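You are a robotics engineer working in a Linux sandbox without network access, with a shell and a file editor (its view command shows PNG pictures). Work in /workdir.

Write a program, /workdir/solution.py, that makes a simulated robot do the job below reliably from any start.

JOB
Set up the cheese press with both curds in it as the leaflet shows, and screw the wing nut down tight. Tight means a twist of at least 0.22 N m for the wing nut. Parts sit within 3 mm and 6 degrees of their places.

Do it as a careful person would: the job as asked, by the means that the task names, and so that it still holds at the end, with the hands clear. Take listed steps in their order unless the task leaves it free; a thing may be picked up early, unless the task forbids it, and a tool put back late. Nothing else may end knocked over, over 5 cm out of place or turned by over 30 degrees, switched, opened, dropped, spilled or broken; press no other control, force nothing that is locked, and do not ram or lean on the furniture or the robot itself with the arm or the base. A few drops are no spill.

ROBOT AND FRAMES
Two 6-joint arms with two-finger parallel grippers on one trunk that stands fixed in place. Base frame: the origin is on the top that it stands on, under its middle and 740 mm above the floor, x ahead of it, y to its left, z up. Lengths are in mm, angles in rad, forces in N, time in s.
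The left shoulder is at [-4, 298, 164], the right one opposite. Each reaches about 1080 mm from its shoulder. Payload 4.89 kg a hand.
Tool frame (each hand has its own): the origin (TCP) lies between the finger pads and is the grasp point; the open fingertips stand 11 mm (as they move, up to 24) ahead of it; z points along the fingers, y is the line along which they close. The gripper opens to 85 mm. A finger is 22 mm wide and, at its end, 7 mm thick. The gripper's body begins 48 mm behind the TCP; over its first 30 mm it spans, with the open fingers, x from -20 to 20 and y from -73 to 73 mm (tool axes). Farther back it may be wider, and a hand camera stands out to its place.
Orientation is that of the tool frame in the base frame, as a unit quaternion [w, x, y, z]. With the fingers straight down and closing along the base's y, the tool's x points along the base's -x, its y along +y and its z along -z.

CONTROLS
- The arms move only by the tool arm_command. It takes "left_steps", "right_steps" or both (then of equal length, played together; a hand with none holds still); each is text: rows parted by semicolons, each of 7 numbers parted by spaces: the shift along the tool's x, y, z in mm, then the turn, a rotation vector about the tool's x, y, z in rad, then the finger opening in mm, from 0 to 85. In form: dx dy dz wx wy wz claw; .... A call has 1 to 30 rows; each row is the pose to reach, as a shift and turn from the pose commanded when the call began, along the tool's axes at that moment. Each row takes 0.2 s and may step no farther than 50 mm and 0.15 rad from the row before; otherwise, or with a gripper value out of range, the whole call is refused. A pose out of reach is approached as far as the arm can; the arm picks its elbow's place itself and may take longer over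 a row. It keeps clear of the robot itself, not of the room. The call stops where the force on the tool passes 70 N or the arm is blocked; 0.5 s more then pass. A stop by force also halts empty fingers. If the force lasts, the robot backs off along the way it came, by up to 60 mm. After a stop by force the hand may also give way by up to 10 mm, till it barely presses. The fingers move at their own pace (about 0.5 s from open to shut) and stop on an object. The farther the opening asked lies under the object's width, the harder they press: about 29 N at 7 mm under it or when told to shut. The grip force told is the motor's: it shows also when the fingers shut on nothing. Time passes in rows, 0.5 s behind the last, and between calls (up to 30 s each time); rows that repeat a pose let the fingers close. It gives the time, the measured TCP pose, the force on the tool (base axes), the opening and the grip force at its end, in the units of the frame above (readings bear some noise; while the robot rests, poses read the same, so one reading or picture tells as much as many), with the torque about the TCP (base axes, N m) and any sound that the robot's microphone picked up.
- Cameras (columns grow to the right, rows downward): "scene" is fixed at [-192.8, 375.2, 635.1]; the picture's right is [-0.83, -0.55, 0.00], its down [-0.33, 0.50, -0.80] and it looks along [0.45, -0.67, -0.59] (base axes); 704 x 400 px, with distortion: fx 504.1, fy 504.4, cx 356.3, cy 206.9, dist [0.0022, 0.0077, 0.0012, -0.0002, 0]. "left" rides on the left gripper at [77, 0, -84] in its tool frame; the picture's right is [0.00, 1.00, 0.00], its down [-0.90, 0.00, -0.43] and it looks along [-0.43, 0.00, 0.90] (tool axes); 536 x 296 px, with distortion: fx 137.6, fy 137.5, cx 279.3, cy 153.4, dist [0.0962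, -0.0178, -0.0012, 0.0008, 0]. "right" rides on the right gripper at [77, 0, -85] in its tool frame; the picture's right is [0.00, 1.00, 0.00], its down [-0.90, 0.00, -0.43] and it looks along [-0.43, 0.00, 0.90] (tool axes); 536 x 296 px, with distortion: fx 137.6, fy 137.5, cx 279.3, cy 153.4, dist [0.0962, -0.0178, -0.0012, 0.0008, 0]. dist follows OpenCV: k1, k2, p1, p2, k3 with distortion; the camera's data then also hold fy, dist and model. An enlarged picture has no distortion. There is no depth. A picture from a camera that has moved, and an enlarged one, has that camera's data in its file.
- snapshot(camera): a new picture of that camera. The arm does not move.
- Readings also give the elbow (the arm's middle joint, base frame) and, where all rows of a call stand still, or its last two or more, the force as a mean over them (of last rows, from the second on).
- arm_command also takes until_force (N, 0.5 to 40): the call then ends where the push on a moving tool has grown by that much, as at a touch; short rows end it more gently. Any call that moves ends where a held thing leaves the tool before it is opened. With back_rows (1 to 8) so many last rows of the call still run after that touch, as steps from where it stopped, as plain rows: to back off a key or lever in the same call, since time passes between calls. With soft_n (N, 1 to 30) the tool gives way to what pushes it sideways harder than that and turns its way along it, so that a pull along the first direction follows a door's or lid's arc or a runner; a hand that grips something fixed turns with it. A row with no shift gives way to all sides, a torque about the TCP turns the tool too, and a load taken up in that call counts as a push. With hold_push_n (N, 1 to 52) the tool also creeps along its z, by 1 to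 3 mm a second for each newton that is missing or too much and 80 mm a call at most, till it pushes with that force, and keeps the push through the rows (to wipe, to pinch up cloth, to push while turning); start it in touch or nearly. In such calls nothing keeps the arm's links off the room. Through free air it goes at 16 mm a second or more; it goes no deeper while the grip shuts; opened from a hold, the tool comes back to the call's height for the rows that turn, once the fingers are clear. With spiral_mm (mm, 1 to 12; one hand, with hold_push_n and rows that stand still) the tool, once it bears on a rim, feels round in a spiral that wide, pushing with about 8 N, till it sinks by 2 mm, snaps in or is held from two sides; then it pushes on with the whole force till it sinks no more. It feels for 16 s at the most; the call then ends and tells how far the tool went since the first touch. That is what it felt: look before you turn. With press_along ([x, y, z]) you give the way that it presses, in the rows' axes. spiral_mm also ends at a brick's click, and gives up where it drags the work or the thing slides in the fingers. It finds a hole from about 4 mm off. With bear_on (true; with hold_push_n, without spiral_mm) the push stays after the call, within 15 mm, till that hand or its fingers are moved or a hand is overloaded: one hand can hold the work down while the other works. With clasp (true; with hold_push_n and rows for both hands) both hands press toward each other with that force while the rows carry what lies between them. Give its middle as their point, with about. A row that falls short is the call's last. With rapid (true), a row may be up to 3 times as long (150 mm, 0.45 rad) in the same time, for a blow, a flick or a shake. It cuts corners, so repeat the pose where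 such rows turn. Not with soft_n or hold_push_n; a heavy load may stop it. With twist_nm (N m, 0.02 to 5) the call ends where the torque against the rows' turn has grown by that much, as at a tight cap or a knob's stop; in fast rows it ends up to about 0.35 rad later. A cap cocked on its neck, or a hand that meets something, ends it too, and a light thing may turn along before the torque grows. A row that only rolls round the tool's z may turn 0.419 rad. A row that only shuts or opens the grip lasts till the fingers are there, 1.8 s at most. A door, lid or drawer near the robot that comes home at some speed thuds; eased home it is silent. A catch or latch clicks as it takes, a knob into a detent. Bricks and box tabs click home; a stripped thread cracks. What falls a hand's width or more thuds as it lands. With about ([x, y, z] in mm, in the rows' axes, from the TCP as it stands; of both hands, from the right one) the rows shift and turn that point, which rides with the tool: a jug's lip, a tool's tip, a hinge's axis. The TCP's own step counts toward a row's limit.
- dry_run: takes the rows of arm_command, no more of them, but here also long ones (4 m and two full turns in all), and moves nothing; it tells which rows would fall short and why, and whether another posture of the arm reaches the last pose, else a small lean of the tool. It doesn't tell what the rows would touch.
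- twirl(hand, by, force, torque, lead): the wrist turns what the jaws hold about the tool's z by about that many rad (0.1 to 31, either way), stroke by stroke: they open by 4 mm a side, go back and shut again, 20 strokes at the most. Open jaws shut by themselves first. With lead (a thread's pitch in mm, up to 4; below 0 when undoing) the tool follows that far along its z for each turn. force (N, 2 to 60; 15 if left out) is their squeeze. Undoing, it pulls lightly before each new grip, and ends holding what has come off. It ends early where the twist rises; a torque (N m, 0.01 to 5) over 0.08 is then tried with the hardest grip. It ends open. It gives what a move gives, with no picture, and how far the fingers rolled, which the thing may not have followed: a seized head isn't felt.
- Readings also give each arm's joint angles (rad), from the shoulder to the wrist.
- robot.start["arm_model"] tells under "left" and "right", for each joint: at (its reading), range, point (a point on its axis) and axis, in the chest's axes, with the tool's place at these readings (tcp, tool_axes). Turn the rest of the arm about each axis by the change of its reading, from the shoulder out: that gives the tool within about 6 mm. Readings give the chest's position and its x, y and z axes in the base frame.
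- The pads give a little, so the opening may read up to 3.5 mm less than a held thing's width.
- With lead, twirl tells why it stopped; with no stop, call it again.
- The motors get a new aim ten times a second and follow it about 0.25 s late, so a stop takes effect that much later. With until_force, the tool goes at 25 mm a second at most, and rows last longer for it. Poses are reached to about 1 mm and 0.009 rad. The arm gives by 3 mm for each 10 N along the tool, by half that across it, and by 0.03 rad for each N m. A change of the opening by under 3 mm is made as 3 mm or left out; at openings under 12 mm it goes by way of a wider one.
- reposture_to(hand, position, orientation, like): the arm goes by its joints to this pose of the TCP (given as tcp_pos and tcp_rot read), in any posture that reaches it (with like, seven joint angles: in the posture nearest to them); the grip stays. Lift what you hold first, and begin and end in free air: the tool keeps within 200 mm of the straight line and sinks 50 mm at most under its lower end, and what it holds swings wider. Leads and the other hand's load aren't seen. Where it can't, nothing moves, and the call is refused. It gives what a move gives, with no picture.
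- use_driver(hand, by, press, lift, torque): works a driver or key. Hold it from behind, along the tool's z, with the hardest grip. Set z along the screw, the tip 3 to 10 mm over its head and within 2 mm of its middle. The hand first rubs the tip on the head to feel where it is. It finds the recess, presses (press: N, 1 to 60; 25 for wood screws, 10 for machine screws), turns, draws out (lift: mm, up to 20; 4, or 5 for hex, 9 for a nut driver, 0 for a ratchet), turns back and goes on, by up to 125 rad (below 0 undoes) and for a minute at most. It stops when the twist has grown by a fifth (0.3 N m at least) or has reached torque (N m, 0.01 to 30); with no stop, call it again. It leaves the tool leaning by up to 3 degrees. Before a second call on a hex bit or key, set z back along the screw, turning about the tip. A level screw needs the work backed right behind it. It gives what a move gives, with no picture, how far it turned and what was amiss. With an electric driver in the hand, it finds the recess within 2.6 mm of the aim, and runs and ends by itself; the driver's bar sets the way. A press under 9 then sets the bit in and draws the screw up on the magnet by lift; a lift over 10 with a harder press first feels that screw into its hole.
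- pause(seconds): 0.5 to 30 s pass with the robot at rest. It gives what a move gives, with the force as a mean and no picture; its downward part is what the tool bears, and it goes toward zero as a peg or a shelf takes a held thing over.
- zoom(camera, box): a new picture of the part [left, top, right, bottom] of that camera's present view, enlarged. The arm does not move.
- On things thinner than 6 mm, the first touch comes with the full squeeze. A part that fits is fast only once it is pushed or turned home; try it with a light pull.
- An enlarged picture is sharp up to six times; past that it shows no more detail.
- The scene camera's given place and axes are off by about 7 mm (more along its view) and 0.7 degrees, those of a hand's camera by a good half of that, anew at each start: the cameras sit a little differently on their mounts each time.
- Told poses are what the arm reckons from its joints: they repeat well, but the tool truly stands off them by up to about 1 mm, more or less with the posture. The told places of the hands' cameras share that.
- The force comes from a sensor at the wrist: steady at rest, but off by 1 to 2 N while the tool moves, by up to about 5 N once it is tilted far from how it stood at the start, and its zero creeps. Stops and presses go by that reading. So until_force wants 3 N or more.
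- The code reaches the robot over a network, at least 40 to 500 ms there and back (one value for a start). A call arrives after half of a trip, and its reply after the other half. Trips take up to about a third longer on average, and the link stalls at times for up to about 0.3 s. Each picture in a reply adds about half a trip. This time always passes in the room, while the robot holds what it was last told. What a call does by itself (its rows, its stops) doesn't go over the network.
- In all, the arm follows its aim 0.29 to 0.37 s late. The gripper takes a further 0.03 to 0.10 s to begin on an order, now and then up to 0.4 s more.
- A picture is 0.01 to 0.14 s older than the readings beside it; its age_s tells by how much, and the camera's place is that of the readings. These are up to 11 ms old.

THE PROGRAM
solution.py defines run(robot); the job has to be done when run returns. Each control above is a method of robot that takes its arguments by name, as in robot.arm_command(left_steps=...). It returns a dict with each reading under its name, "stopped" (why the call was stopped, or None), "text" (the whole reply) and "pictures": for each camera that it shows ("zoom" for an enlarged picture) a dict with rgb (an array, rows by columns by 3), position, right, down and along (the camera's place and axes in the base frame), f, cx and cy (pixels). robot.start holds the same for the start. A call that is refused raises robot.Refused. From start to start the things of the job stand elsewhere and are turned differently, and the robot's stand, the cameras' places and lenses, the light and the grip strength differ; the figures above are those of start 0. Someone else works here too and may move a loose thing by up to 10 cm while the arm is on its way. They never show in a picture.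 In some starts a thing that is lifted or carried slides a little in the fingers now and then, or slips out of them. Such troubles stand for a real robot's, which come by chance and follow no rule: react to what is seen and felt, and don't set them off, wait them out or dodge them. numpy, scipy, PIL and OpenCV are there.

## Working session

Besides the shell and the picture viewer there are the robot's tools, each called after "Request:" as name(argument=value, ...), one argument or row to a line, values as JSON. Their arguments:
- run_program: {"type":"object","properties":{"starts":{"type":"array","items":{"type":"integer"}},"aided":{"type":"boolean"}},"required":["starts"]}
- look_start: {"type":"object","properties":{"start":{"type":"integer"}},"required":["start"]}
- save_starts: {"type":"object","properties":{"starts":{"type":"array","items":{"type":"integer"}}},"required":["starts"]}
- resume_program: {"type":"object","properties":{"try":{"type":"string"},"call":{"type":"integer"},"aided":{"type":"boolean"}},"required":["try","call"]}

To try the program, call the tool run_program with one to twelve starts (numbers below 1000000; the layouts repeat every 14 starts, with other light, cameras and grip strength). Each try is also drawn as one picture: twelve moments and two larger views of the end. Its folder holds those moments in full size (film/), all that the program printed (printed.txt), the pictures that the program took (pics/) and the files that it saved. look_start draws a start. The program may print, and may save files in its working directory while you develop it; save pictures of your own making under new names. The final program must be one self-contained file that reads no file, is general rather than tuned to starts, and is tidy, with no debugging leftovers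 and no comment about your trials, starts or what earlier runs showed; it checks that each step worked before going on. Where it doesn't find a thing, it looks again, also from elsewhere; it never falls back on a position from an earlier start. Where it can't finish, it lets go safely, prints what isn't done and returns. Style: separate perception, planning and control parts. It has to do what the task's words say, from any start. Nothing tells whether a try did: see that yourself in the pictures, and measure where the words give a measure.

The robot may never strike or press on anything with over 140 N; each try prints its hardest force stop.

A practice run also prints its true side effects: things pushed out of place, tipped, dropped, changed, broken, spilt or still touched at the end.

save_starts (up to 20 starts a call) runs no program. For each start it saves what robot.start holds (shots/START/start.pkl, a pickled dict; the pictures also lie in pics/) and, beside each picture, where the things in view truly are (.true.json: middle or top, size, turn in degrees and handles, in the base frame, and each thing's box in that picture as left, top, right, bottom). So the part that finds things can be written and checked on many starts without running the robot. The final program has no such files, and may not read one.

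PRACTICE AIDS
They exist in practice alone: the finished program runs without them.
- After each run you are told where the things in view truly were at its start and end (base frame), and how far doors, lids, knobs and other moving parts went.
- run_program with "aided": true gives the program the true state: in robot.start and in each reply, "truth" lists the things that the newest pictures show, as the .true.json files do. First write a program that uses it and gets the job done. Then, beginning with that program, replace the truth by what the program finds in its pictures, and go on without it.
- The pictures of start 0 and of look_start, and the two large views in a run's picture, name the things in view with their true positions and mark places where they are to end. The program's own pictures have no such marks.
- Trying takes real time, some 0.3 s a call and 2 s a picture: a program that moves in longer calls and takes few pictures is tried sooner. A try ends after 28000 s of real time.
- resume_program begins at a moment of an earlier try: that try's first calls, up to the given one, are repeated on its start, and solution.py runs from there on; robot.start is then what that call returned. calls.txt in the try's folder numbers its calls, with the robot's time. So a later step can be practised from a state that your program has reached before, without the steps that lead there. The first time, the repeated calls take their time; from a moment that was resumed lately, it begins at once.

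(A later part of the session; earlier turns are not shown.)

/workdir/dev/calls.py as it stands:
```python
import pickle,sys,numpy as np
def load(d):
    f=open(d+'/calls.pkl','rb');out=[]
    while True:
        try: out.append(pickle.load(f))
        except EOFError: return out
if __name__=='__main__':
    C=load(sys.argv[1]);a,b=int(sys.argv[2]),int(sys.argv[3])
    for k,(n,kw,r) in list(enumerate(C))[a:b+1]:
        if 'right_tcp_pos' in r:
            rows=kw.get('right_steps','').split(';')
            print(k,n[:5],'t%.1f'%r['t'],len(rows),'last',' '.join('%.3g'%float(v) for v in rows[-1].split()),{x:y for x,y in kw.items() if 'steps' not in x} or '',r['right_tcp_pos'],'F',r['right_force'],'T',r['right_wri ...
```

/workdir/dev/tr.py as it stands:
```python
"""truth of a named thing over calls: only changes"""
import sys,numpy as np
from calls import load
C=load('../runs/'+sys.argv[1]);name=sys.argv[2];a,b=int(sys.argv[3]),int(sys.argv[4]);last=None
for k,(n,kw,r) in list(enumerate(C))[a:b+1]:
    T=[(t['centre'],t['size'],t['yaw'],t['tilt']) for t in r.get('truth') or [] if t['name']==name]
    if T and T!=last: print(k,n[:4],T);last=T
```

```bash
cd /workdir/dev; cat ../src/s1a_fit.py
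```

```text
# ======================================================================================
# PERCEPTION
# ======================================================================================

def camera_pose(picture):
    """The camera's pose as the robot tells it."""
    u, _, v = np.linalg.svd(np.array([picture[key] for key in ("right", "down", "along")]).T)
    pose = shift(*picture["position"])
    pose[:3, :3] = u @ v
    return pose


@dataclass
class Mount:
    """How the camera truly sits, relative to its told pose."""
    error: np.ndarray = field(default_factory=lambda: np.eye(4))


class View:
    """A picture without distortion.

    What is known to stand in its way is given as screens, (solid, pose) pairs, and as balls.
    """

    def __init__(self, picture, mount, screens=(), balls=None):
        self.rgb, self.told, self.mount = picture["rgb"], camera_pose(picture), mount
        self.focal, self.centre = picture["f"], np.array([picture["cx"], picture["cy"]]) - 0.5
        self.screens = list(screens)
        self.open = np.zeros(self.rgb.shape[:2], np.uint8)
        self.open[3:-3, 3:-3] = 1
        if balls:
            self.cover(*balls)
        smooth = cv2.GaussianBlur(self.rgb.astype(np.float32), (0, 0), 0.9)
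        red, green, blue = np.log(smooth + 4).transpose(2, 0, 1)
        self.tints = np.dstack([red - green, blue - green, green])
        channels = smooth @ np.array([[0.4, 0.4, 0.4], [1, -1, 0], [0.35, 0.35, -0.7]], np.float32).T
        level = cv2.GaussianBlur(channels[..., 0], (0, 0), 5)[..., None] + 30
        self.slopes = [cv2.Sobel(channels, -1, dx, 1 - dx) / (8 * level) for dx in (1, 0)]
        self.grain = float(np.percentile(np.hypot(*map(length, self.slopes)), 35))

    @property
    def camera(self):
        return self.told @ self.mount.error

    @property
    def eye(self):
        return self.camera[:3, 3]

    def project(self, points):
        local = apply(inverse(self.camera), points)
        return local[..., :2] / np.maximum(local[..., 2:], 1) * self.focal + self.centre

    def rays(self, pixels):
        flat = (np.asarray(pixels, float) - self.centre) / self.focal
        return np.concatenate([flat, np.ones_like(flat[..., :1])], axis=-1) @ self.camera[:3, :3].T

    def cover(self, centres, radii):
        height, width = self.open.shape
        rays = unit(self.rays(np.dstack(np.meshgrid(np.arange(1.5, width, 4), np.arange(1.5, height, 4)))))
        offsets = centres - self.eye
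        clear = (rays @ offsets.T < np.sqrt(np.maximum(length(offsets) ** 2 - radii ** 2, 0))).all(axis=2)
        self.open &= np.kron(clear, np.ones((4, 4), np.uint8))[:height, :width]

    def sample(self, points):
        """The pixels (rows, columns) at which the points show, and whether they do."""
        pixels = np.rint(self.project(points)).astype(int).clip(0, np.array(self.open.shape[::-1]) - 1)
        index = pixels[..., 1], pixels[..., 0]
        return index, self.open[index] > 0

    def sees(self, points, screens=()):
        return self.sample(points)[1] & ~hidden(points, self.eye, [*self.screens, *screens])

    def edges(self, pixels, normals, reach):
        """Offsets (px) and weights of the clearest edges that cross each normal."""
        steps = np.arange(-reach, reach + 0.1, 0.5)
        grid = (pixels[:, None] + steps[:, None] * normals[:, None]).astype(np.float32)
        dx, dy = (cv2.remap(slope, grid[..., 0], grid[..., 1], cv2.INTER_CUBIC) for slope in self.slopes)
        nx, ny = normals.T[..., None, None]
        across, along = length(dx * nx + dy * ny), length(dy * nx - dx * ny)
        before, middle, after = across[:, :-2], across[:, 1:-1], across[:, 2:]
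        clear = np.maximum(middle - 1.5 * along[:, 1:-1] - self.grain, 0)
        weight = np.where((middle > before) & (middle >= after), clear / (clear + 0.006 + self.grain), 0)
        offset = steps[1:-1] + 0.25 * (after - before) / np.maximum(2 * middle - before - after, 1e-9)
        best = np.argsort(-weight, axis=1)[:, :8]
        return np.take_along_axis(offset, best, 1).clip(-reach, reach), np.take_along_axis(weight, best, 1)


def hidden(points, eye, screens, grow=1.0):
    """Which points lie behind one of the (solid, pose) pairs."""
    result = np.zeros(len(points), bool)
    for solid, pose in screens:
        back = inverse(pose)
        result |= solid.hides(apply(back, points), apply(back, eye), grow)
    return result


class Trace:
    """A shape's outline in a view and the edges found near it, measured in mm across the line of sight."""

    def __init__(self, shape, pose, view, screens, reach):
        points, tangents = shape.outline(apply(inverse(pose), view.eye))
        points, tangents = apply(pose, points), tangents @ pose[:3, :3].T
        seen = view.sees(points, screens)
        self.points, tangents = points[seen], tangents[seen]
        if not seen.any():
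            return
        camera = view.camera
        pixels = view.project(self.points)
        normals = unit(view.project(self.points + 0.1 * tangents) - pixels) @ np.array([[0, 1], [-1, 0]])
        self.pixel = apply(inverse(camera), self.points)[:, 2] / view.focal
        recede = -(normals * (pixels - view.centre)).sum(axis=1) / view.focal
        self.gradient = np.c_[normals, recede] @ camera[:3, :3].T
        offsets, self.weights = view.edges(pixels, normals, int(np.clip(reach / self.pixel.min(), 5, 90)))
        self.offsets = offsets * self.pixel[:, None]

    def jacobian(self, frame):
        """How the outline moves with shifts along the frame's axes and turns about them."""
        return np.hstack([self.gradient @ frame[:3, :3],
                          np.cross(self.points - frame[:3, 3], self.gradient) @ frame[:3, :3]])


class Evidence:
    """Several traces as one problem, linear in the unknowns."""

    def __init__(self, traces, jacobians):
        self.jacobian = np.vstack(jacobians)
        self.offsets, self.weights = (np.vstack([getattr(t, key) for t in traces]) for key in ("offsets", "weights"))
        self.sigma = np.hypot(0.9 * np.concatenate([t.pixel for t in traces]), 0.15)

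    def agreement(self, change, widen=1.0):
        misses = self.offsets - (self.jacobian @ change)[:, None]
        return self.weights * np.exp(-0.5 * (misses / (widen * self.sigma[:, None])) ** 2)

    def search(self, slack):
        """The best change within the slack, by a swarm that draws together."""
        random = np.random.default_rng(0)
        rows = np.arange(len(self.sigma))
        scatter = length(self.jacobian * slack)
        bins = np.linspace(-4, 4, 241)
        swarm = random.normal(size=(2500, len(slack))) * 1.2
        for spread in (0.3, 0.2, 0.13, 0.08, 0.05, 0.03, 0.02):
            width = np.hypot(self.sigma, 0.7 * spread * scatter)
            span = scatter + self.sigma
            misses = self.offsets[:, None] - (bins * span[:, None])[..., None]
            table = (self.weights[:, None] * np.exp(-0.5 * (misses / width[:, None, None]) ** 2)).max(axis=2)
            cells = np.rint(((swarm * slack) @ self.jacobian.T / span + 4) * 30).astype(int).clip(0, 240)
            score = table[rows, cells].mean(axis=1) - 0.004 * (swarm ** 2).sum(axis=1)
            best = swarm[np.argsort(-score)[:30]]
            swarm = np.vstack([best, np.repeat(best, 25, axis=0) + random.normal(size=(750, len(slack))) * spread])
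        return best[0] * slack

    def settle(self, slack, done):
        """The change that brings the outline onto its nearest edges; done is the change made so far."""
        change = np.zeros(len(slack))
        scaled = self.jacobian * slack
        for widen in (2.0, 1.6, 1.3, 1.0, 1.0):
            agreement = self.agreement(change, widen)
            nearest = agreement.argmax(axis=1)[:, None]
            weight = np.take_along_axis(agreement, nearest, 1)[:, 0] / self.sigma ** 2 / 3
            target = np.take_along_axis(self.offsets, nearest, 1)[:, 0]
            change = slack * np.linalg.solve(scaled.T * weight @ scaled + np.eye(len(slack)),
                                             scaled.T * weight @ target - done / np.maximum(slack, 1e-9))
        return change


def nudged(pose, frame, change):
    return frame @ shift(*change[:3]) @ turn(change[3:]) @ inverse(frame) @ pose


def fit(shape, pose, views, slack, frame=None, screens=()):
    """Fit a shape's outline to the views, starting at pose.

    slack tells how far it may shift along and turn about the axes of frame (by default the base's
    axes at the part's middle). Returns the pose and the share of the outline that lies on edges.
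    """
    slack, done = np.array(slack, float), np.zeros(6)
    if frame is None:
        frame = shift(*apply(pose, Z * shape.height / 2))
    wide = 3 * (length(slack[:3]) + length(slack[3:]) * shape.radius / 2)
    for reach in (wide, 2.0, 1.0, 1.0):
        traces = [t for t in (Trace(shape, pose, view, screens, reach) for view in views) if len(t.points)]
        if sum(len(t.points) for t in traces) < 20:
            return pose, 0.0
        evidence = Evidence(traces, [t.jacobian(frame) for t in traces])
        change = evidence.search(slack) if reach is wide else evidence.settle(slack, done)
        pose, done = nudged(pose, frame, change), done + change
    return pose, float(evidence.agreement(change, 1.3).max(axis=1).mean())


def calibrate(mount, sightings):
    """Correct the camera's mount so that parts fit in all their views at once.

    sightings are (part, its views, its slack). The parts' poses are corrected too. Returns the fit's quality.
    """
    slack = np.concatenate([[4, 4, 4, 0.007, 0.007, 0.007], *(own for _, _, own in sightings)])
    done = np.zeros(len(slack))
    for round_ in range(6):
        traces, jacobians = [], []
        for k, (part, views, _) in enumerate(sightings, 1):
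            for view in views:
                seen = part.pose
                if round_ < 2:
                    loose = np.array([4, 4, 2, 0, 0, 0.02 * bool(part.shape.period)]) / (1 + 2 * round_)
                    seen, quality = fit(part.shape, seen, [view], loose)
                    if quality < 0.35:
                        continue
                trace = Trace(part.shape, seen, view, (), 1.5)
                if len(trace.points) < 20:
                    continue
                jacobian = np.zeros((len(trace.points), len(slack)))
                jacobian[:, :6] = -trace.jacobian(view.camera)
                jacobian[:, 6 * k:6 * k + 6] = trace.jacobian(shift(*part.pose[:3, 3]))
                if round_ < 2:
                    moved = trace.points - apply(part.pose @ inverse(seen), trace.points)
                    trace.offsets = np.tile((moved * trace.gradient).sum(axis=1)[:, None], trace.offsets.shape[1])
                    trace.pixel = trace.pixel + 3.0 / (1 + 4 * round_)
                traces.append(trace)
                jacobians.append(jacobian)
        if not traces:
            return 0.0
        evidence = Evidence(traces, jacobians)
        change = evidence.settle(slack, done)
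        done += change
        mount.error = mount.error @ shift(*change[:3]) @ turn(change[3:6])
        for k, (part, _, _) in enumerate(sightings, 1):
            part.pose = nudged(part.pose, shift(*part.pose[:3, 3]), change[6 * k:6 * k + 6])
    return float(evidence.agreement(change, 1.3).max(axis=1).mean())
```

```bash
cd /workdir/dev; python3 calls.py ../runs/028_start67 409 447 | cut -c1-200; python3 tr.py 028_start67 "wing nut" 405 450;  python3 tr.py 028_start67 "press base" 405 450; for d in ../runs/028_* ../runs/026_*; do echo $d $(grep -B8 "built wing nut" $d/log.txt | grep "lowered\|pushed" | cut -d']' -f2 | tr '\n' ' '); done; grep "lowered\|pushed" ../runs/028_start66/log.txt | cut -c1-100 | tail -32
```

```text
409 arm_c t897.8 10 last 70.8 75.6 3.02 -0 -1e-05 8e-05 10  [412.6, -182.4, 218.9] F [0.0, -0.2, 0.2] T [0.06, 0.03, 0.01] w 18.0 24.9 
411 arm_c t900.0 4 last 0.0217 0.171 7.98 0.00183 -0.00066 0.00018 10  [412.6, -182.5, 210.9] F [-0.3, -0.2, -0.4] T [0.08, -0.03, 0.02] w 18.0 24.8 
412 arm_c t902.5 14 last -0.12 0.0723 13 0.00016 -9e-05 8e-05 10 {'until_force': 3} [412.4, -182.3, 205.7] F [-0.3, -0.3, 0.4] T [0.08, -0.05, 0.0] w 18.0 24.0 stopped in row 9 (
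413 arm_c t904.2 11 last -0.0708 0.0432 7.66 0.0001 -6e-05 5e-05 10 {'until_force': 6} [412.4, -182.3, 205.7] F [-0.9, -0.3, 0.4] T [0.08, -0.12, 0.0] w 18.0 24.2 stopped in row 4 (
414 arm_c t906.1 5 last 0.179 -0.0132 -15.3 -7e-05 4e-05 -3e-05 10  [412.7, -182.3, 221.2] F [-0.4, -0.1, -1.1] T [0.04, -0.05, -0.01] w 18.0 24.9 
416 arm_c t910.3 6 last -69.9 75.2 -0.698 0.00173 -0.00161 0.00021 10  [314.3, -154.7, 221.3] F [0.0, -0.2, -1.0] T [0.07, 0.0, 0.0] w 18.0 23.9 
418 arm_c t913.1 7 last -0.124 -150 0.0285 5e-05 0.0001 8e-05 10  [448.0, -86.2, 220.4] F [-0.5, 0.2, -0.3] T [0.01, -0.04, 0.01] w 18.0 24.2 
420 arm_c t916.7 10 last 69.8 75.2 2.7 5e-05 0.0001 8e-05 10  [412.8, -182.5, 219.3] F [-0.2, -0.4, -0.8] T [0.11, -0.02, 0.02] w 18.0 23.8 
422 arm_c t918.9 4 last -0.0722 0.203 8.03 0.00118 0.00016 0.00222 10  [411.9, -182.1, 211.1] F [0.3, -0.1, -0.3] T [0.05, 0.06, 0.02] w 18.0 24.2 
423 arm_c t921.5 15 last -0.0004 0.0441 13 8e-05 9e-05 0.00013 10 {'until_force': 3} [412.0, -182.3, 205.7] F [-0.4, -0.1, -0.2] T [0.02, 0.02, 0.03] w 18.0 24.1 stopped in row 9 (
424 arm_c t923.5 11 last -0.00053 0.0263 7.69 5e-05 5e-05 8e-05 10 {'until_force': 6} [411.8, -182.4, 205.4] F [-0.5, -0.1, 0.1] T [0.06, -0.01, 0.03] w 18.0 24.1 stopped in row 5 (
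425 arm_c t925.3 5 last 0.116 -0.0286 -15.6 -3e-05 -4e-05 -6e-05 10  [412.7, -182.9, 220.6] F [-0.3, 0.3, -1.0] T [-0.02, 0.0, 0.0] w 18.0 24.8 
427 arm_c t929.5 6 last -70 75.1 -0.95 0.00205 0.00021 0.00096 10  [313.5, -154.3, 220.6] F [0.0, 0.0, -0.4] T [0.05, 0.02, 0.04] w 18.0 24.9 
429 arm_c t932.3 7 last -0.0471 -150 0.33 0.0001 4e-05 0.0001 10  [448.1, -86.8, 220.9] F [-0.5, -0.4, -0.6] T [0.09, -0.05, 0.01] w 18.0 24.2 
431 arm_c t935.9 10 last 69 74.9 2.56 0.0001 4e-05 0.00014 10  [411.8, -182.3, 218.9] F [-0.3, -0.2, -0.3] T [0.05, -0.04, 0.03] w 18.0 24.3 
433 arm_c t938.2 4 last -0.158 -0.0116 8.01 0.00129 -0.00106 -0.00068 10  [411.9, -181.4, 210.9] F [-0.3, -0.3, -0.2] T [0.08, -0.03, 0.02] w 18.0 23.6 
434 arm_c t940.7 14 last -0.0476 0.12 13 0.0001 -3e-05 7e-05 10 {'until_force': 3} [411.8, -182.1, 205.3] F [0.1, 0.0, 0.1] T [0.0, 0.06, 0.03] w 18.0 24.8 stopped in row 8 (
435 arm_c t942.4 11 last -0.0267 0.0675 7.3 5e-05 -1e-05 4e-05 10 {'until_force': 6} [411.6, -182.3, 205.0] F [-0.1, 0.2, 0.3] T [-0.03, 0.05, 0.03] w 18.0 24.5 stopped in row 5 (
436 arm_c t944.3 5 last 0.128 -0.0958 -16 -4e-05 1e-05 -3e-05 10  [411.8, -181.7, 221.2] F [-0.3, -0.1, -1.1] T [0.04, -0.05, -0.01] w 18.0 24.2 
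438 arm_c t948.5 6 last -69 75.2 -0.969 0.00173 0.00245 -0.00051 10  [313.5, -154.2, 220.8] F [0.2, -0.4, -0.8] T [0.11, 0.03, 0.02] w 18.0 24.5 
440 arm_c t951.3 7 last -0.0336 -150 0.802 6e-05 2e-05 5e-05 10  [447.7, -86.4, 220.9] F [-0.6, -0.5, -0.4] T [0.08, -0.07, 0.03] w 18.0 24.6 
442 arm_c t954.9 10 last 70.9 75.2 2.49 6e-05 2e-05 5e-05 10  [412.0, -183.7, 219.0] F [-0.6, -0.7, -0.9] T [0.14, -0.07, 0.02] w 18.0 24.7 
444 arm_c t957.1 4 last -0.0659 -0.0208 7.98 0.00111 -1e-05 -0.00129 10  [412.1, -183.6, 211.2] F [0.1, 0.0, 0.0] T [0.04, 0.03, 0.02] w 18.0 24.8 
445 arm_c t959.7 15 last -0.138 0.0457 13 8e-05 2e-05 2e-05 10 {'until_force': 3} [412.5, -183.8, 205.7] F [-0.4, 0.1, 0.0] T [0.03, -0.06, 0.03] w 18.0 24.7 stopped in row 9 (
446 arm_c t961.6 11 last -0.0813 0.0273 7.71 5e-05 1e-05 1e-05 10 {'until_force': 6} [412.5, -183.8, 205.7] F [-0.1, 0.1, -0.1] T [0.02, -0.05, 0.02] w 18.0 24.2 stopped in row 5 (
447 arm_c t963.4 5 last 0.187 -0.0851 -15.3 -3e-05 -1e-05 -1e-05 10  [412.1, -183.7, 220.7] F [-0.3, 0.0, -0.6] T [0.03, -0.04, 0.01] w 18.0 23.9 
405 arm_ [([315.0, -154.0, 206.0], [44.0, 18.0, 22.0], 116.0, 1)]
407 arm_ [([449.0, -86.0, 205.0], [44.0, 18.0, 22.0], 116.0, 1)]
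409 arm_ [([413.0, -184.0, 204.0], [44.0, 18.0, 22.0], 116.0, 1)]
411 arm_ [([413.0, -184.0, 196.0], [44.0, 18.0, 22.0], 116.0, 1)]
412 arm_ [([413.0, -184.0, 191.0], [44.0, 18.0, 22.0], 116.0, 1)]
414 arm_ [([413.0, -184.0, 206.0], [44.0, 18.0, 22.0], 116.0, 1)]
416 arm_ [([315.0, -156.0, 206.0], [44.0, 18.0, 22.0], 116.0, 0)]
418 arm_ [([449.0, -87.0, 206.0], [44.0, 18.0, 22.0], 116.0, 0)]
420 arm_ [([414.0, -184.0, 204.0], [44.0, 18.0, 22.0], 116.0, 0)]
422 arm_ [([413.0, -183.0, 196.0], [44.0, 18.0, 22.0], 116.0, 0)]
423 arm_ [([413.0, -183.0, 191.0], [44.0, 18.0, 22.0], 116.0, 0)]
424 arm_ [([413.0, -183.0, 190.0], [44.0, 18.0, 22.0], 116.0, 0)]
425 arm_ [([413.0, -184.0, 206.0], [44.0, 18.0, 22.0], 116.0, 0)]
427 arm_ [([314.0, -155.0, 206.0], [44.0, 18.0, 22.0], 116.0, 0)]
429 arm_ [([449.0, -88.0, 206.0], [44.0, 18.0, 22.0], 116.0, 0)]
431 arm_ [([413.0, -183.0, 204.0], [44.0, 18.0, 22.0], 116.0, 0)]
433 arm_ [([413.0, -182.0, 196.0], [44.0, 18.0, 22.0], 116.0, 0)]
434 arm_ [([413.0, -183.0, 191.0], [44.0, 18.0, 22.0], 116.0, 0)]
435 arm_ [([413.0, -184.0, 190.0], [44.0, 18.0, 22.0], 116.0, 0)]
436 arm_ [([413.0, -183.0, 206.0], [44.0, 18.0, 22.0], 116.0, 0)]
438 arm_ [([314.0, -155.0, 206.0], [44.0, 18.0, 22.0], 116.0, 1)]
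440 arm_ [([449.0, -87.0, 206.0], [44.0, 18.0, 22.0], 116.0, 1)]
441 zoom [([448.0, -87.0, 206.0], [44.0, 18.0, 22.0], 116.0, 1)]
442 arm_ [([413.0, -185.0, 204.0], [44.0, 18.0, 22.0], 116.0, 1)]
444 arm_ [([413.0, -185.0, 196.0], [44.0, 18.0, 22.0], 116.0, 1)]
445 arm_ [([413.0, -185.0, 191.0], [44.0, 18.0, 22.0], 116.0, 0)]
447 arm_ [([413.0, -185.0, 206.0], [44.0, 18.0, 22.0], 116.0, 0)]
449 arm_ [([280.0, -181.0, 24.0], [44.0, 18.0, 22.0], 0.0, 0)]
405 arm_ [([412.0, -184.0, 90.0], [220.0, 110.0, 180.0], -86.0, 0)]
../runs/028_start58 lowered True [-0.08 -0.55 -0.46
../runs/028_start59
../runs/028_start60
../runs/028_start61 lowered True [ 0.4 -0.43 -0.1
../runs/028_start62
../runs/028_start63
../runs/028_start64 lowered True [-0.16 0.28 3.56 pushed [-0.56 0.68 -1.24
../runs/028_start65 lowered True [ 0.2 0.06 -0.56
../runs/028_start66 lowered True [ 0.5 -0.06 2.35 pushed [ 0.6 0.14 -1.85
../runs/028_start67
../runs/028_start68
../runs/028_start70 lowered True [-0.37 0.53 3.5 pushed [-1.17 0.63 -1.2
../runs/026_start42 lowered True [ 0.37 -0.08 -1.57
../runs/026_start45 lowered True [ 0.74 0.08 -0.68
../runs/026_start46 lowered True [-0.66 0.65 -0.58
../runs/026_start47 lowered True [0.71 0.16 4.38 pushed [ 0.41 0.66 -0.22
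../runs/026_start48 lowered True [0.24 0.24 4.86 pushed [-0.36 0.54 0.06
../runs/026_start49 lowered True [-0.19 -0.4 -0.91
../runs/026_start50
../runs/026_start52 lowered True [ 0.13 -0.2 0.2
../runs/026_start53 lowered True [ 0.48 -0.49 -0.95
../runs/026_start54 lowered True [ 0.36 -0.15 -0.73
../runs/026_start55 lowered True [0.3 0.26 4.75 pushed [-0.2 1.16 -0.65
../runs/026_start57 lowered True [0.21 0.21 4.71 pushed [ 0.91 -0.09 0.11
[#114] lowered True [ 0.07 -0.19 -0.36] [0.6 0.  0.3]
[#138] lowered True [-0.09 -0.53 -0.59] [ 0.6  0.2 -0.4]
[#165] lowered False [-0.53  0.24  0.04] [ 0.3  0.  -0.6]
[#194] lowered False [-0.16  0.2  -0.39] [ 1.1 -0.8  0.5]
[#223] lowered False [ 0.15 -0.15 -0.51] [ 0.5 -0.9  0.3]
[#249] lowered False [-0.15 -0.35 -0.37] [1.5 0.1 1.1]
[#276] lowered True [0.54 0.3  3.31] [ 1.5  0.  -1.3]
[#289] lowered True [ 0.28  0.37 -0.23] [ 1.1  0.  -0.4]
[#313] lowered True [ 0.53  0.07 46.14] [ 1.6 -0.4  1.1]
[#323] lowered True [ 0.21 -0.64 46.15] [ 1.3 -0.2  0.7]
[#333] lowered True [ 0.02 -0.09 45.86] [ 1.3 -0.7  0.2]
[#343] lowered True [-0.05  0.58 45.42] [1.4 0.1 0. ]
[#400] lowered True [ 0.18 -0.04 43.59] [ 1.6 -0.3 -0.4]
[#410] lowered True [ 0.32  0.13 43.28] [ 0.8  0.  -0.4]
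[#420] lowered True [ 0.15 -0.3  43.2 ] [ 1.6 -0.1 -1.2]
[#430] lowered True [-0.06  0.16 42.88] [ 0.9 -0.5 -0.6]
[#488] lowered True [ 0.67 -0.12  0.07] [ 0.5 -0.9  0.3]
[#513] lowered True [ 0.16 -0.31 -1.88] [ 0.9 -0.8  0.3]
[#595] lowered True [ 0.09 -0.26  4.31] [ 0.6 -0.5 -0.2]
[#596] pushed [ 0.09 -0.36  3.91] [ 0.9 -0.1 -0.6]
[#606] lowered True [0.13 0.07 3.28] [0.7 0.2 0. ]
[#607] pushed [0.13 0.07 3.28] [ 0.9 -0.2  0.2]
[#617] lowered True [ 0.15 -0.69  3.23] [ 0.9 -0.1  0.3]
[#618] pushed [ 0.15 -0.59  3.23] [ 0.9 -0.5  0.4]
[#628] lowered True [0.13 0.38 3.09] [ 1.  -0.5  0. ]
[#629] pushed [0.13 0.38 3.09] [ 1.  -0.5  0.7]
[#684] lowered True [-0.11 -0.    3.67] [ 0.8 -1.  -0.2]
[#685] pushed [-0.11 -0.    3.67] [ 1.  -0.7  0. ]
[#695] lowered True [-0.22  0.07  3.48] [ 1.  -0.2  0. ]
[#696] pushed [-0.32  0.07  2.98] [ 0.6  0.1 -0.4]
[#708] lowered True [ 0.5  -0.06  2.35] [ 1.4 -0.3 -1.2]
[#709] pushed [ 0.6   0.14 -1.85] [ 3.6 -1.1  0.5]
```

```bash
cd /workdir/dev; sed -n '/#29[3-9]/,/#352/p' ../runs/028_start66/log.txt | cut -c1-170 | grep -v "find\|stock" | head -34; python3 tr.py 028_start66 spring 290 352; python3 tr.py 028_start66 spring 380 402;python3 tr.py 028_start66 "press base" 290 330
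```

```text
[#295] refit crossbar 2 [-0.67 -0.63 -0.99] 0.04 0.12 0.79
[#295] confirm [-0.67 -0.61 -0.99] True
[#295] built crossbar
   t=658 real=1305
[#295] grasp spring Hold(width=19, opening=40, point=(0, 0, 18), bite=3, cost=1, heading=0.0) 54.43 4.71 True
[#299] refit spring 2 [-0.72  1.05 -2.02] 2.18 87.43 0.65
[#303] held [-0.94 -1.11 -0.86] [-0.09 -1.52  0.03] 0.69
[#303] load spring [-0.72 -1.08 -0.52] [-0.09 -1.52  0.03] -0.00 0.69 0.68
[#305] held [ 0.03 -0.11 -0.22] [-0.14 -0.19  0.  ] 0.76
[#305] load spring [ 0.06 -0.07 -0.18] [-0.14 -0.19  0.  ] -0.00 0.76 0.76
[#309] refit rod 2 [ 0.79 -0.49 -0.93] 0.00 0.00 0.68
[#311] held [-0.16  0.03  0.4 ] [-0.2 -0.  -0. ] 0.71
[#311] load spring [-0.16  0.08  0.4 ] [-0.2 -0.  -0. ] -0.00 0.71 0.70
[#313] lowered True [ 0.53  0.07 46.14] [ 1.6 -0.4  1.1]
[#315] held [-0.15  0.01  0.19] [-0.15 -0.17 -0.  ] 0.73
[#315] load spring [-0.12  0.05  0.23] [-0.15 -0.17 -0.  ] -0.00 0.73 0.71
[#319] refit rod 2 [-0.16 -0.04 -1.06] 0.00 0.00 0.69
[#321] held [-0.1  -0.01  0.1 ] [-0.11 -0.08 -0.  ] 0.73
[#321] load spring [-0.09  0.01  0.12] [-0.11 -0.08 -0.  ] -0.00 0.73 0.72
[#323] lowered True [ 0.21 -0.64 46.15] [ 1.3 -0.2  0.7]
[#325] held [-0.04  0.    0.04] [-0.1 -0.3 -0. ] 0.72
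[#325] load spring [0.01 0.03 0.11] [-0.1 -0.3 -0. ] -0.00 0.72 0.71
[#329] refit rod 2 [ 0.08 -0.01 -1.16] 0.00 0.00 0.72
[#331] held [ 0.07 -0.05 -0.11] [-0.07  0.16  0.  ] 0.70
[#331] load spring [ 0.05 -0.03 -0.14] [-0.07  0.16  0.  ] -0.00 0.70 0.71
[#333] lowered True [ 0.02 -0.09 45.86] [ 1.3 -0.7  0.2]
[#335] held [-0.07 -0.09  0.1 ] [-0.07  0.33  0.01] 0.71
[#335] load spring [-0.12 -0.07  0.03] [-0.07  0.33  0.01] -0.00 0.71 0.71
[#339] refit rod 2 [-0.01 -0.19 -0.64] 0.00 0.00 0.73
[#341] held [ 0.02  0.06 -0.05] [-0.01 -0.09 -0.  ] 0.74
[#341] load spring [ 0.03  0.06 -0.03] [-0.01 -0.09 -0.  ] -0.00 0.74 0.74
[#343] lowered True [-0.05  0.58 45.42] [1.4 0.1 0. ]
[#345] held [ 0.    0.01 -0.  ] [ 0.   -0.03 -0.  ] 0.75
[#345] load spring [0.01 0.01 0.  ] [ 0.   -0.03 -0.  ] -0.00 0.75 0.74
290 arm_ [([321.0, -469.0, 9.0], [20.0, 19.0, 30.0], 156.0, 90)]
302 arm_ [([321.0, -469.0, 9.0], [20.0, 19.0, 30.0], 157.0, 90)]
304 arm_ [([321.0, -469.0, 25.0], [20.0, 19.0, 30.0], 157.0, 90)]
306 arm_ [([490.0, -285.0, 210.0], [20.0, 19.0, 30.0], -32.0, 1)]
308 arm_ [([340.0, -293.0, 209.0], [20.0, 19.0, 30.0], -32.0, 1)]
310 arm_ [([413.0, -255.0, 208.0], [20.0, 19.0, 30.0], -32.0, 1)]
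312 arm_ [([413.0, -255.0, 200.0], [20.0, 19.0, 30.0], -32.0, 1)]
313 arm_ [([413.0, -255.0, 195.0], [20.0, 19.0, 30.0], -32.0, 1)]
314 arm_ [([413.0, -255.0, 210.0], [20.0, 19.0, 30.0], -32.0, 1)]
316 arm_ [([490.0, -285.0, 210.0], [20.0, 19.0, 30.0], -33.0, 1)]
318 arm_ [([340.0, -295.0, 210.0], [20.0, 19.0, 30.0], -33.0, 1)]
320 arm_ [([413.0, -255.0, 208.0], [20.0, 19.0, 30.0], -33.0, 1)]
322 arm_ [([412.0, -256.0, 200.0], [20.0, 19.0, 30.0], -33.0, 1)]
323 arm_ [([413.0, -256.0, 195.0], [20.0, 19.0, 30.0], -33.0, 1)]
324 arm_ [([413.0, -256.0, 210.0], [20.0, 19.0, 30.0], -33.0, 1)]
326 arm_ [([490.0, -284.0, 210.0], [20.0, 19.0, 30.0], -33.0, 1)]
328 arm_ [([338.0, -261.0, 210.0], [20.0, 19.0, 30.0], -33.0, 1)]
330 arm_ [([413.0, -256.0, 209.0], [20.0, 19.0, 30.0], -33.0, 1)]
332 arm_ [([413.0, -256.0, 200.0], [20.0, 19.0, 30.0], -33.0, 1)]
333 arm_ [([413.0, -256.0, 195.0], [20.0, 19.0, 30.0], -33.0, 1)]
334 arm_ [([413.0, -256.0, 210.0], [20.0, 19.0, 30.0], -33.0, 1)]
336 arm_ [([491.0, -283.0, 210.0], [20.0, 19.0, 30.0], -32.0, 1)]
338 arm_ [([338.0, -261.0, 210.0], [20.0, 19.0, 30.0], -32.0, 1)]
340 arm_ [([413.0, -254.0, 209.0], [20.0, 19.0, 30.0], -32.0, 1)]
342 arm_ [([413.0, -254.0, 201.0], [20.0, 19.0, 30.0], -32.0, 1)]
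343 arm_ [([413.0, -254.0, 195.0], [20.0, 19.0, 30.0], -32.0, 1)]
344 arm_ [([413.0, -254.0, 210.0], [20.0, 19.0, 30.0], -32.0, 1)]
346 arm_ [([285.0, -244.0, 166.0], [20.0, 19.0, 30.0], 142.0, 6)]
347 arm_ [([298.0, -219.0, 29.0], [20.0, 19.0, 30.0], 159.0, 1)]
349 arm_ [([299.0, -219.0, 26.0], [20.0, 19.0, 30.0], 159.0, 1)]
350 arm_ [([298.0, -219.0, 15.0], [20.0, 19.0, 30.0], 159.0, 1)]
351 arm_ [([298.0, -219.0, 15.0], [20.0, 19.0, 30.0], 159.0, 0)]
380 zoom [([298.0, -219.0, 15.0], [20.0, 19.0, 30.0], 159.0, 0)]
389 arm_ [([299.0, -220.0, 15.0], [20.0, 19.0, 30.0], 159.0, 1)]
391 arm_ [([299.0, -220.0, 31.0], [20.0, 19.0, 30.0], 159.0, 1)]
393 arm_ [([482.0, -324.0, 214.0], [20.0, 19.0, 30.0], 147.0, 6)]
395 arm_ [([439.0, -176.0, 213.0], [20.0, 19.0, 30.0], 147.0, 6)]
397 arm_ [([408.0, -253.0, 211.0], [20.0, 19.0, 30.0], 147.0, 6)]
399 arm_ [([408.0, -253.0, 204.0], [20.0, 19.0, 30.0], 147.0, 7)]
400 arm_ [([408.0, -253.0, 196.0], [20.0, 19.0, 30.0], 147.0, 7)]
401 arm_ [([408.0, -253.0, 214.0], [20.0, 19.0, 30.0], 147.0, 7)]
290 arm_ [([411.0, -253.0, 90.0], [220.0, 110.0, 180.0], -102.0, 0)]
```

```bash
cd /workdir/dev; sed -n '/#43\]/,/#104/p' ../runs/028_start70/log.txt | cut -c1-170 | grep -v "find\|stock" | head -40; python3 tr.py 028_start70 "whey pan" 43 104; python3 tr.py 028_start70 "press base" 43 480; grep "lowered" ../runs/028_start70/log.txt | head -18
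```

```text
[#43] refit rod 1 [-0.36 -0.04 -0.19] 0.00 0.00 0.69
[#43] mount [  0.5   -3.72 -11.36] [ 4.3  -3.71  3.64] 0.67 6 [ 389.46 -190.98  179.35] [ 389.44 -190.9     0.09]
   t=99 real=397
[#43] grasp whey pan Hold(width=2, opening=16, point=(30, 41, 13), bite=2.4, cost=0, heading=0.0) 0.00 0.62 True
[#47] refit whey pan 2 [-0.92  0.61 -2.42] -0.28 0.00 0.70
[#51] held [-0.47  0.73 -0.09] [ 0.91 -0.09 -0.16] 0.71
[#51] load whey pan [-0.49  0.57 -0.  ] [ 0.91 -0.09 -0.16] -0.10 0.71 0.72
[#53] held [-0.    0.23  0.44] [ 0.64 -0.27  0.01] 0.70
[#53] load whey pan [0.04 0.14 0.44] [ 0.64 -0.27  0.01] -0.10 0.70 0.71
[#57] refit rod 2 [-0.21 -0.38 -1.09] 0.00 0.00 0.71
[#58] refit press base 1 [ 0.22  0.34 -0.7 ] 0.01 0.00 0.70
[#60] held [-1.25 -0.03  0.59] [-0.02 -0.9   0.12] 0.66
[#60] load whey pan [-1.12 -0.03  0.59] [-0.02 -0.9   0.12] -0.10 0.66 0.66
[#62] lowered True [ -0.42  -0.19 153.05] [-0.1  0.4 -1. ]
[#64] held [ 0.94 -0.19 -1.4 ] [-0.52  1.21 -0.06] 0.62
[#64] load whey pan [ 0.77 -0.12 -1.41] [-0.52  1.21 -0.06] -0.10 0.62 0.62
[#68] refit rod 2 [-0.05  0.15 -1.07] 0.00 0.00 0.71
[#69] refit press base 1 [ 0.13  0.1  -0.69] 0.01 0.00 0.71
[#71] held [-0.91  0.14  1.33] [ 0.44 -1.24  0.03] 0.62
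[#71] load whey pan [-0.74  0.07  1.34] [ 0.44 -1.24  0.03] -0.10 0.62 0.63
[#73] lowered True [ -0.15   0.14 152.58] [ 0.6  0.8 -0.8]
[#75] held [-0.03 -0.15 -0.29] [-0.48 -0.1   0.  ] 0.64
[#75] load whey pan [-0.02 -0.08 -0.3 ] [-0.48 -0.1   0.  ] -0.10 0.64 0.64
[#79] refit rod 2 [ 0.05 -0.03 -0.97] 0.00 0.00 0.73
[#80] refit press base 1 [ 0.2   0.31 -0.47] 0.01 0.00 0.72
[#82] held [-0.02  0.14  0.39] [ 0.31  0.05 -0.01] 0.63
[#82] load whey pan [-0.03  0.1   0.39] [ 0.31  0.05 -0.01] -0.10 0.63 0.63
[#85] lowered True [  0.64   0.3  102.69] [-0.1  0.7 -2. ]
[#87] held [-0.08  0.29  1.2 ] [ 0.95 -0.19  0.1 ] 0.65
[#87] load whey pan [-0.05  0.16  1.21] [ 0.95 -0.19  0.1 ] -0.10 0.65 0.65
[#91] refit rod 2 [ 0.06 -0.21 -1.07] 0.00 0.00 0.71
[#92] refit press base 1 [ 0.39  0.08 -0.61] 0.04 0.00 0.71
[#94] held [ 0.03 -0.07 -0.01] [-0.06 -0.05 -0.02] 0.65
[#94] load whey pan [ 0.04 -0.06 -0.01] [-0.06 -0.05 -0.02] -0.10 0.65 0.65
[#96] lowered True [ -0.19   0.07 151.15] [-0.2 -0.3 -0.3]
[#98] held [-0.   -0.37 -1.49] [-1.26  0.08 -0.05] 0.64
[#98] load whey pan [-0.02 -0.19 -1.49] [-1.26  0.08 -0.05] -0.10 0.64 0.63
[#98] aside [ 160. -120.    0.]
[#100] held [ 0.81 -0.06 -0.52] [0.03 0.94 0.13] 0.70
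[#100] load whey pan [ 0.68 -0.07 -0.52] [0.03 0.94 0.13] -0.10 0.70 0.71
43 zoom [([248.0, -187.0, 8.0], [188.0, 84.0, 16.0], 84.0, 0)]
52 arm_ [([248.0, -187.0, 22.0], [188.0, 84.0, 16.0], 84.0, 1)]
54 arm_ [([454.0, -112.0, 204.0], [188.0, 84.0, 16.0], 98.0, 1)]
56 arm_ [([468.0, -216.0, 205.0], [188.0, 84.0, 16.0], 98.0, 1)]
58 zoom [([468.0, -216.0, 204.0], [188.0, 84.0, 16.0], 98.0, 1)]
59 arm_ [([389.0, -191.0, 202.0], [188.0, 84.0, 16.0], 98.0, 0)]
61 arm_ [([389.0, -193.0, 194.0], [188.0, 84.0, 16.0], 98.0, 1)]
62 arm_ [([389.0, -193.0, 188.0], [188.0, 84.0, 16.0], 98.0, 2)]
63 arm_ [([390.0, -193.0, 204.0], [188.0, 84.0, 16.0], 98.0, 1)]
65 arm_ [([455.0, -112.0, 203.0], [188.0, 84.0, 16.0], 98.0, 0)]
67 arm_ [([468.0, -217.0, 204.0], [188.0, 84.0, 16.0], 98.0, 0)]
69 zoom [([468.0, -217.0, 203.0], [188.0, 84.0, 16.0], 98.0, 0)]
70 arm_ [([389.0, -192.0, 200.0], [188.0, 84.0, 16.0], 98.0, 0)]
72 arm_ [([389.0, -193.0, 194.0], [188.0, 84.0, 16.0], 98.0, 1)]
73 arm_ [([390.0, -193.0, 188.0], [188.0, 84.0, 16.0], 98.0, 2)]
74 arm_ [([389.0, -193.0, 204.0], [188.0, 84.0, 16.0], 98.0, 1)]
76 arm_ [([454.0, -113.0, 204.0], [188.0, 84.0, 16.0], 98.0, 1)]
78 arm_ [([469.0, -217.0, 204.0], [188.0, 84.0, 16.0], 98.0, 1)]
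79 zoom [([469.0, -217.0, 205.0], [188.0, 84.0, 16.0], 98.0, 1)]
81 arm_ [([389.0, -192.0, 202.0], [188.0, 84.0, 16.0], 98.0, 1)]
83 arm_ [([389.0, -192.0, 194.0], [188.0, 84.0, 16.0], 98.0, 1)]
84 arm_ [([390.0, -192.0, 183.0], [188.0, 84.0, 16.0], 98.0, 1)]
85 arm_ [([390.0, -192.0, 137.0], [188.0, 84.0, 16.0], 98.0, 1)]
86 arm_ [([389.0, -192.0, 203.0], [188.0, 84.0, 16.0], 98.0, 2)]
88 arm_ [([455.0, -113.0, 204.0], [188.0, 84.0, 16.0], 98.0, 1)]
90 arm_ [([468.0, -217.0, 204.0], [188.0, 84.0, 16.0], 98.0, 1)]
93 arm_ [([390.0, -194.0, 202.0], [188.0, 84.0, 16.0], 98.0, 1)]
95 arm_ [([389.0, -194.0, 195.0], [188.0, 84.0, 16.0], 98.0, 1)]
96 arm_ [([390.0, -194.0, 188.0], [188.0, 84.0, 16.0], 98.0, 3)]
97 arm_ [([389.0, -194.0, 206.0], [188.0, 84.0, 16.0], 98.0, 2)]
99 arm_ [([161.0, -120.0, 20.0], [188.0, 84.0, 16.0], 0.0, 1)]
100 zoom [([160.0, -120.0, 20.0], [188.0, 84.0, 16.0], 0.0, 1)]
101 arm_ [([161.0, -120.0, 16.0], [188.0, 84.0, 16.0], 0.0, 1)]
102 arm_ [([161.0, -120.0, 8.0], [188.0, 84.0, 16.0], 0.0, 0)]
43 zoom [([389.0, -191.0, 90.0], [220.0, 110.0, 180.0], -82.0, 0)]
189 arm_ [([390.0, -191.0, 90.0], [220.0, 110.0, 180.0], -82.0, 0)]
269 arm_ [([390.0, -192.0, 90.0], [220.0, 110.0, 180.0], -82.0, 0)]
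338 arm_ [([391.0, -192.0, 90.0], [220.0, 110.0, 180.0], -83.0, 0)]
362 arm_ [([392.0, -192.0, 91.0], [220.0, 110.0, 180.0], -83.0, 1)]
372 arm_ [([391.0, -192.0, 90.0], [220.0, 110.0, 180.0], -83.0, 0)]
[#62] lowered True [ -0.42  -0.19 153.05] [-0.1  0.4 -1. ]
[#73] lowered True [ -0.15   0.14 152.58] [ 0.6  0.8 -0.8]
[#85] lowered True [  0.64   0.3  102.69] [-0.1  0.7 -2. ]
[#96] lowered True [ -0.19   0.07 151.15] [-0.2 -0.3 -0.3]
[#152] lowered True [ -0.3   -0.37 151.59] [-0.3  1.4 -2.1]
[#164] lowered True [-0.14 -0.17 58.08] [-1.9  0.4 -2.6]
[#176] lowered True [ 0.24 -0.07 34.24] [-2.3  0.7 -1.4]
[#188] lowered True [  0.27   0.08 131.52] [-0.4  1.2 -2.1]
[#245] lowered True [ -0.12   0.22 132.31] [-1.9 -0.1 -2.2]
[#257] lowered True [ -0.37  -0.1  139.65] [-1.9  0.7 -2.6]
[#269] lowered True [-0.29 -0.67 49.8 ] [-2.5 -0.2 -3.3]
[#281] lowered True [  0.66  -0.1  147.26] [1.3 0.5 0.9]
[#338] lowered True [-0.3  -0.55 74.95] [-1.3 -0.2 -3.4]
[#349] lowered True [ -0.03   0.03 151.43] [ 0.5  0.2 -1.7]
[#361] lowered True [-0.33 -0.88 49.93] [-2.4  0.  -3. ]
[#373] lowered True [  0.63   0.62 146.08] [0.7 0.4 0.1]
[#429] lowered True [  0.19  -0.49 152.  ] [ 0.3 -0.2 -1.2]
[#441] lowered True [ -0.18   0.06 133.66] [-0.8  0.9 -2.1]
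```

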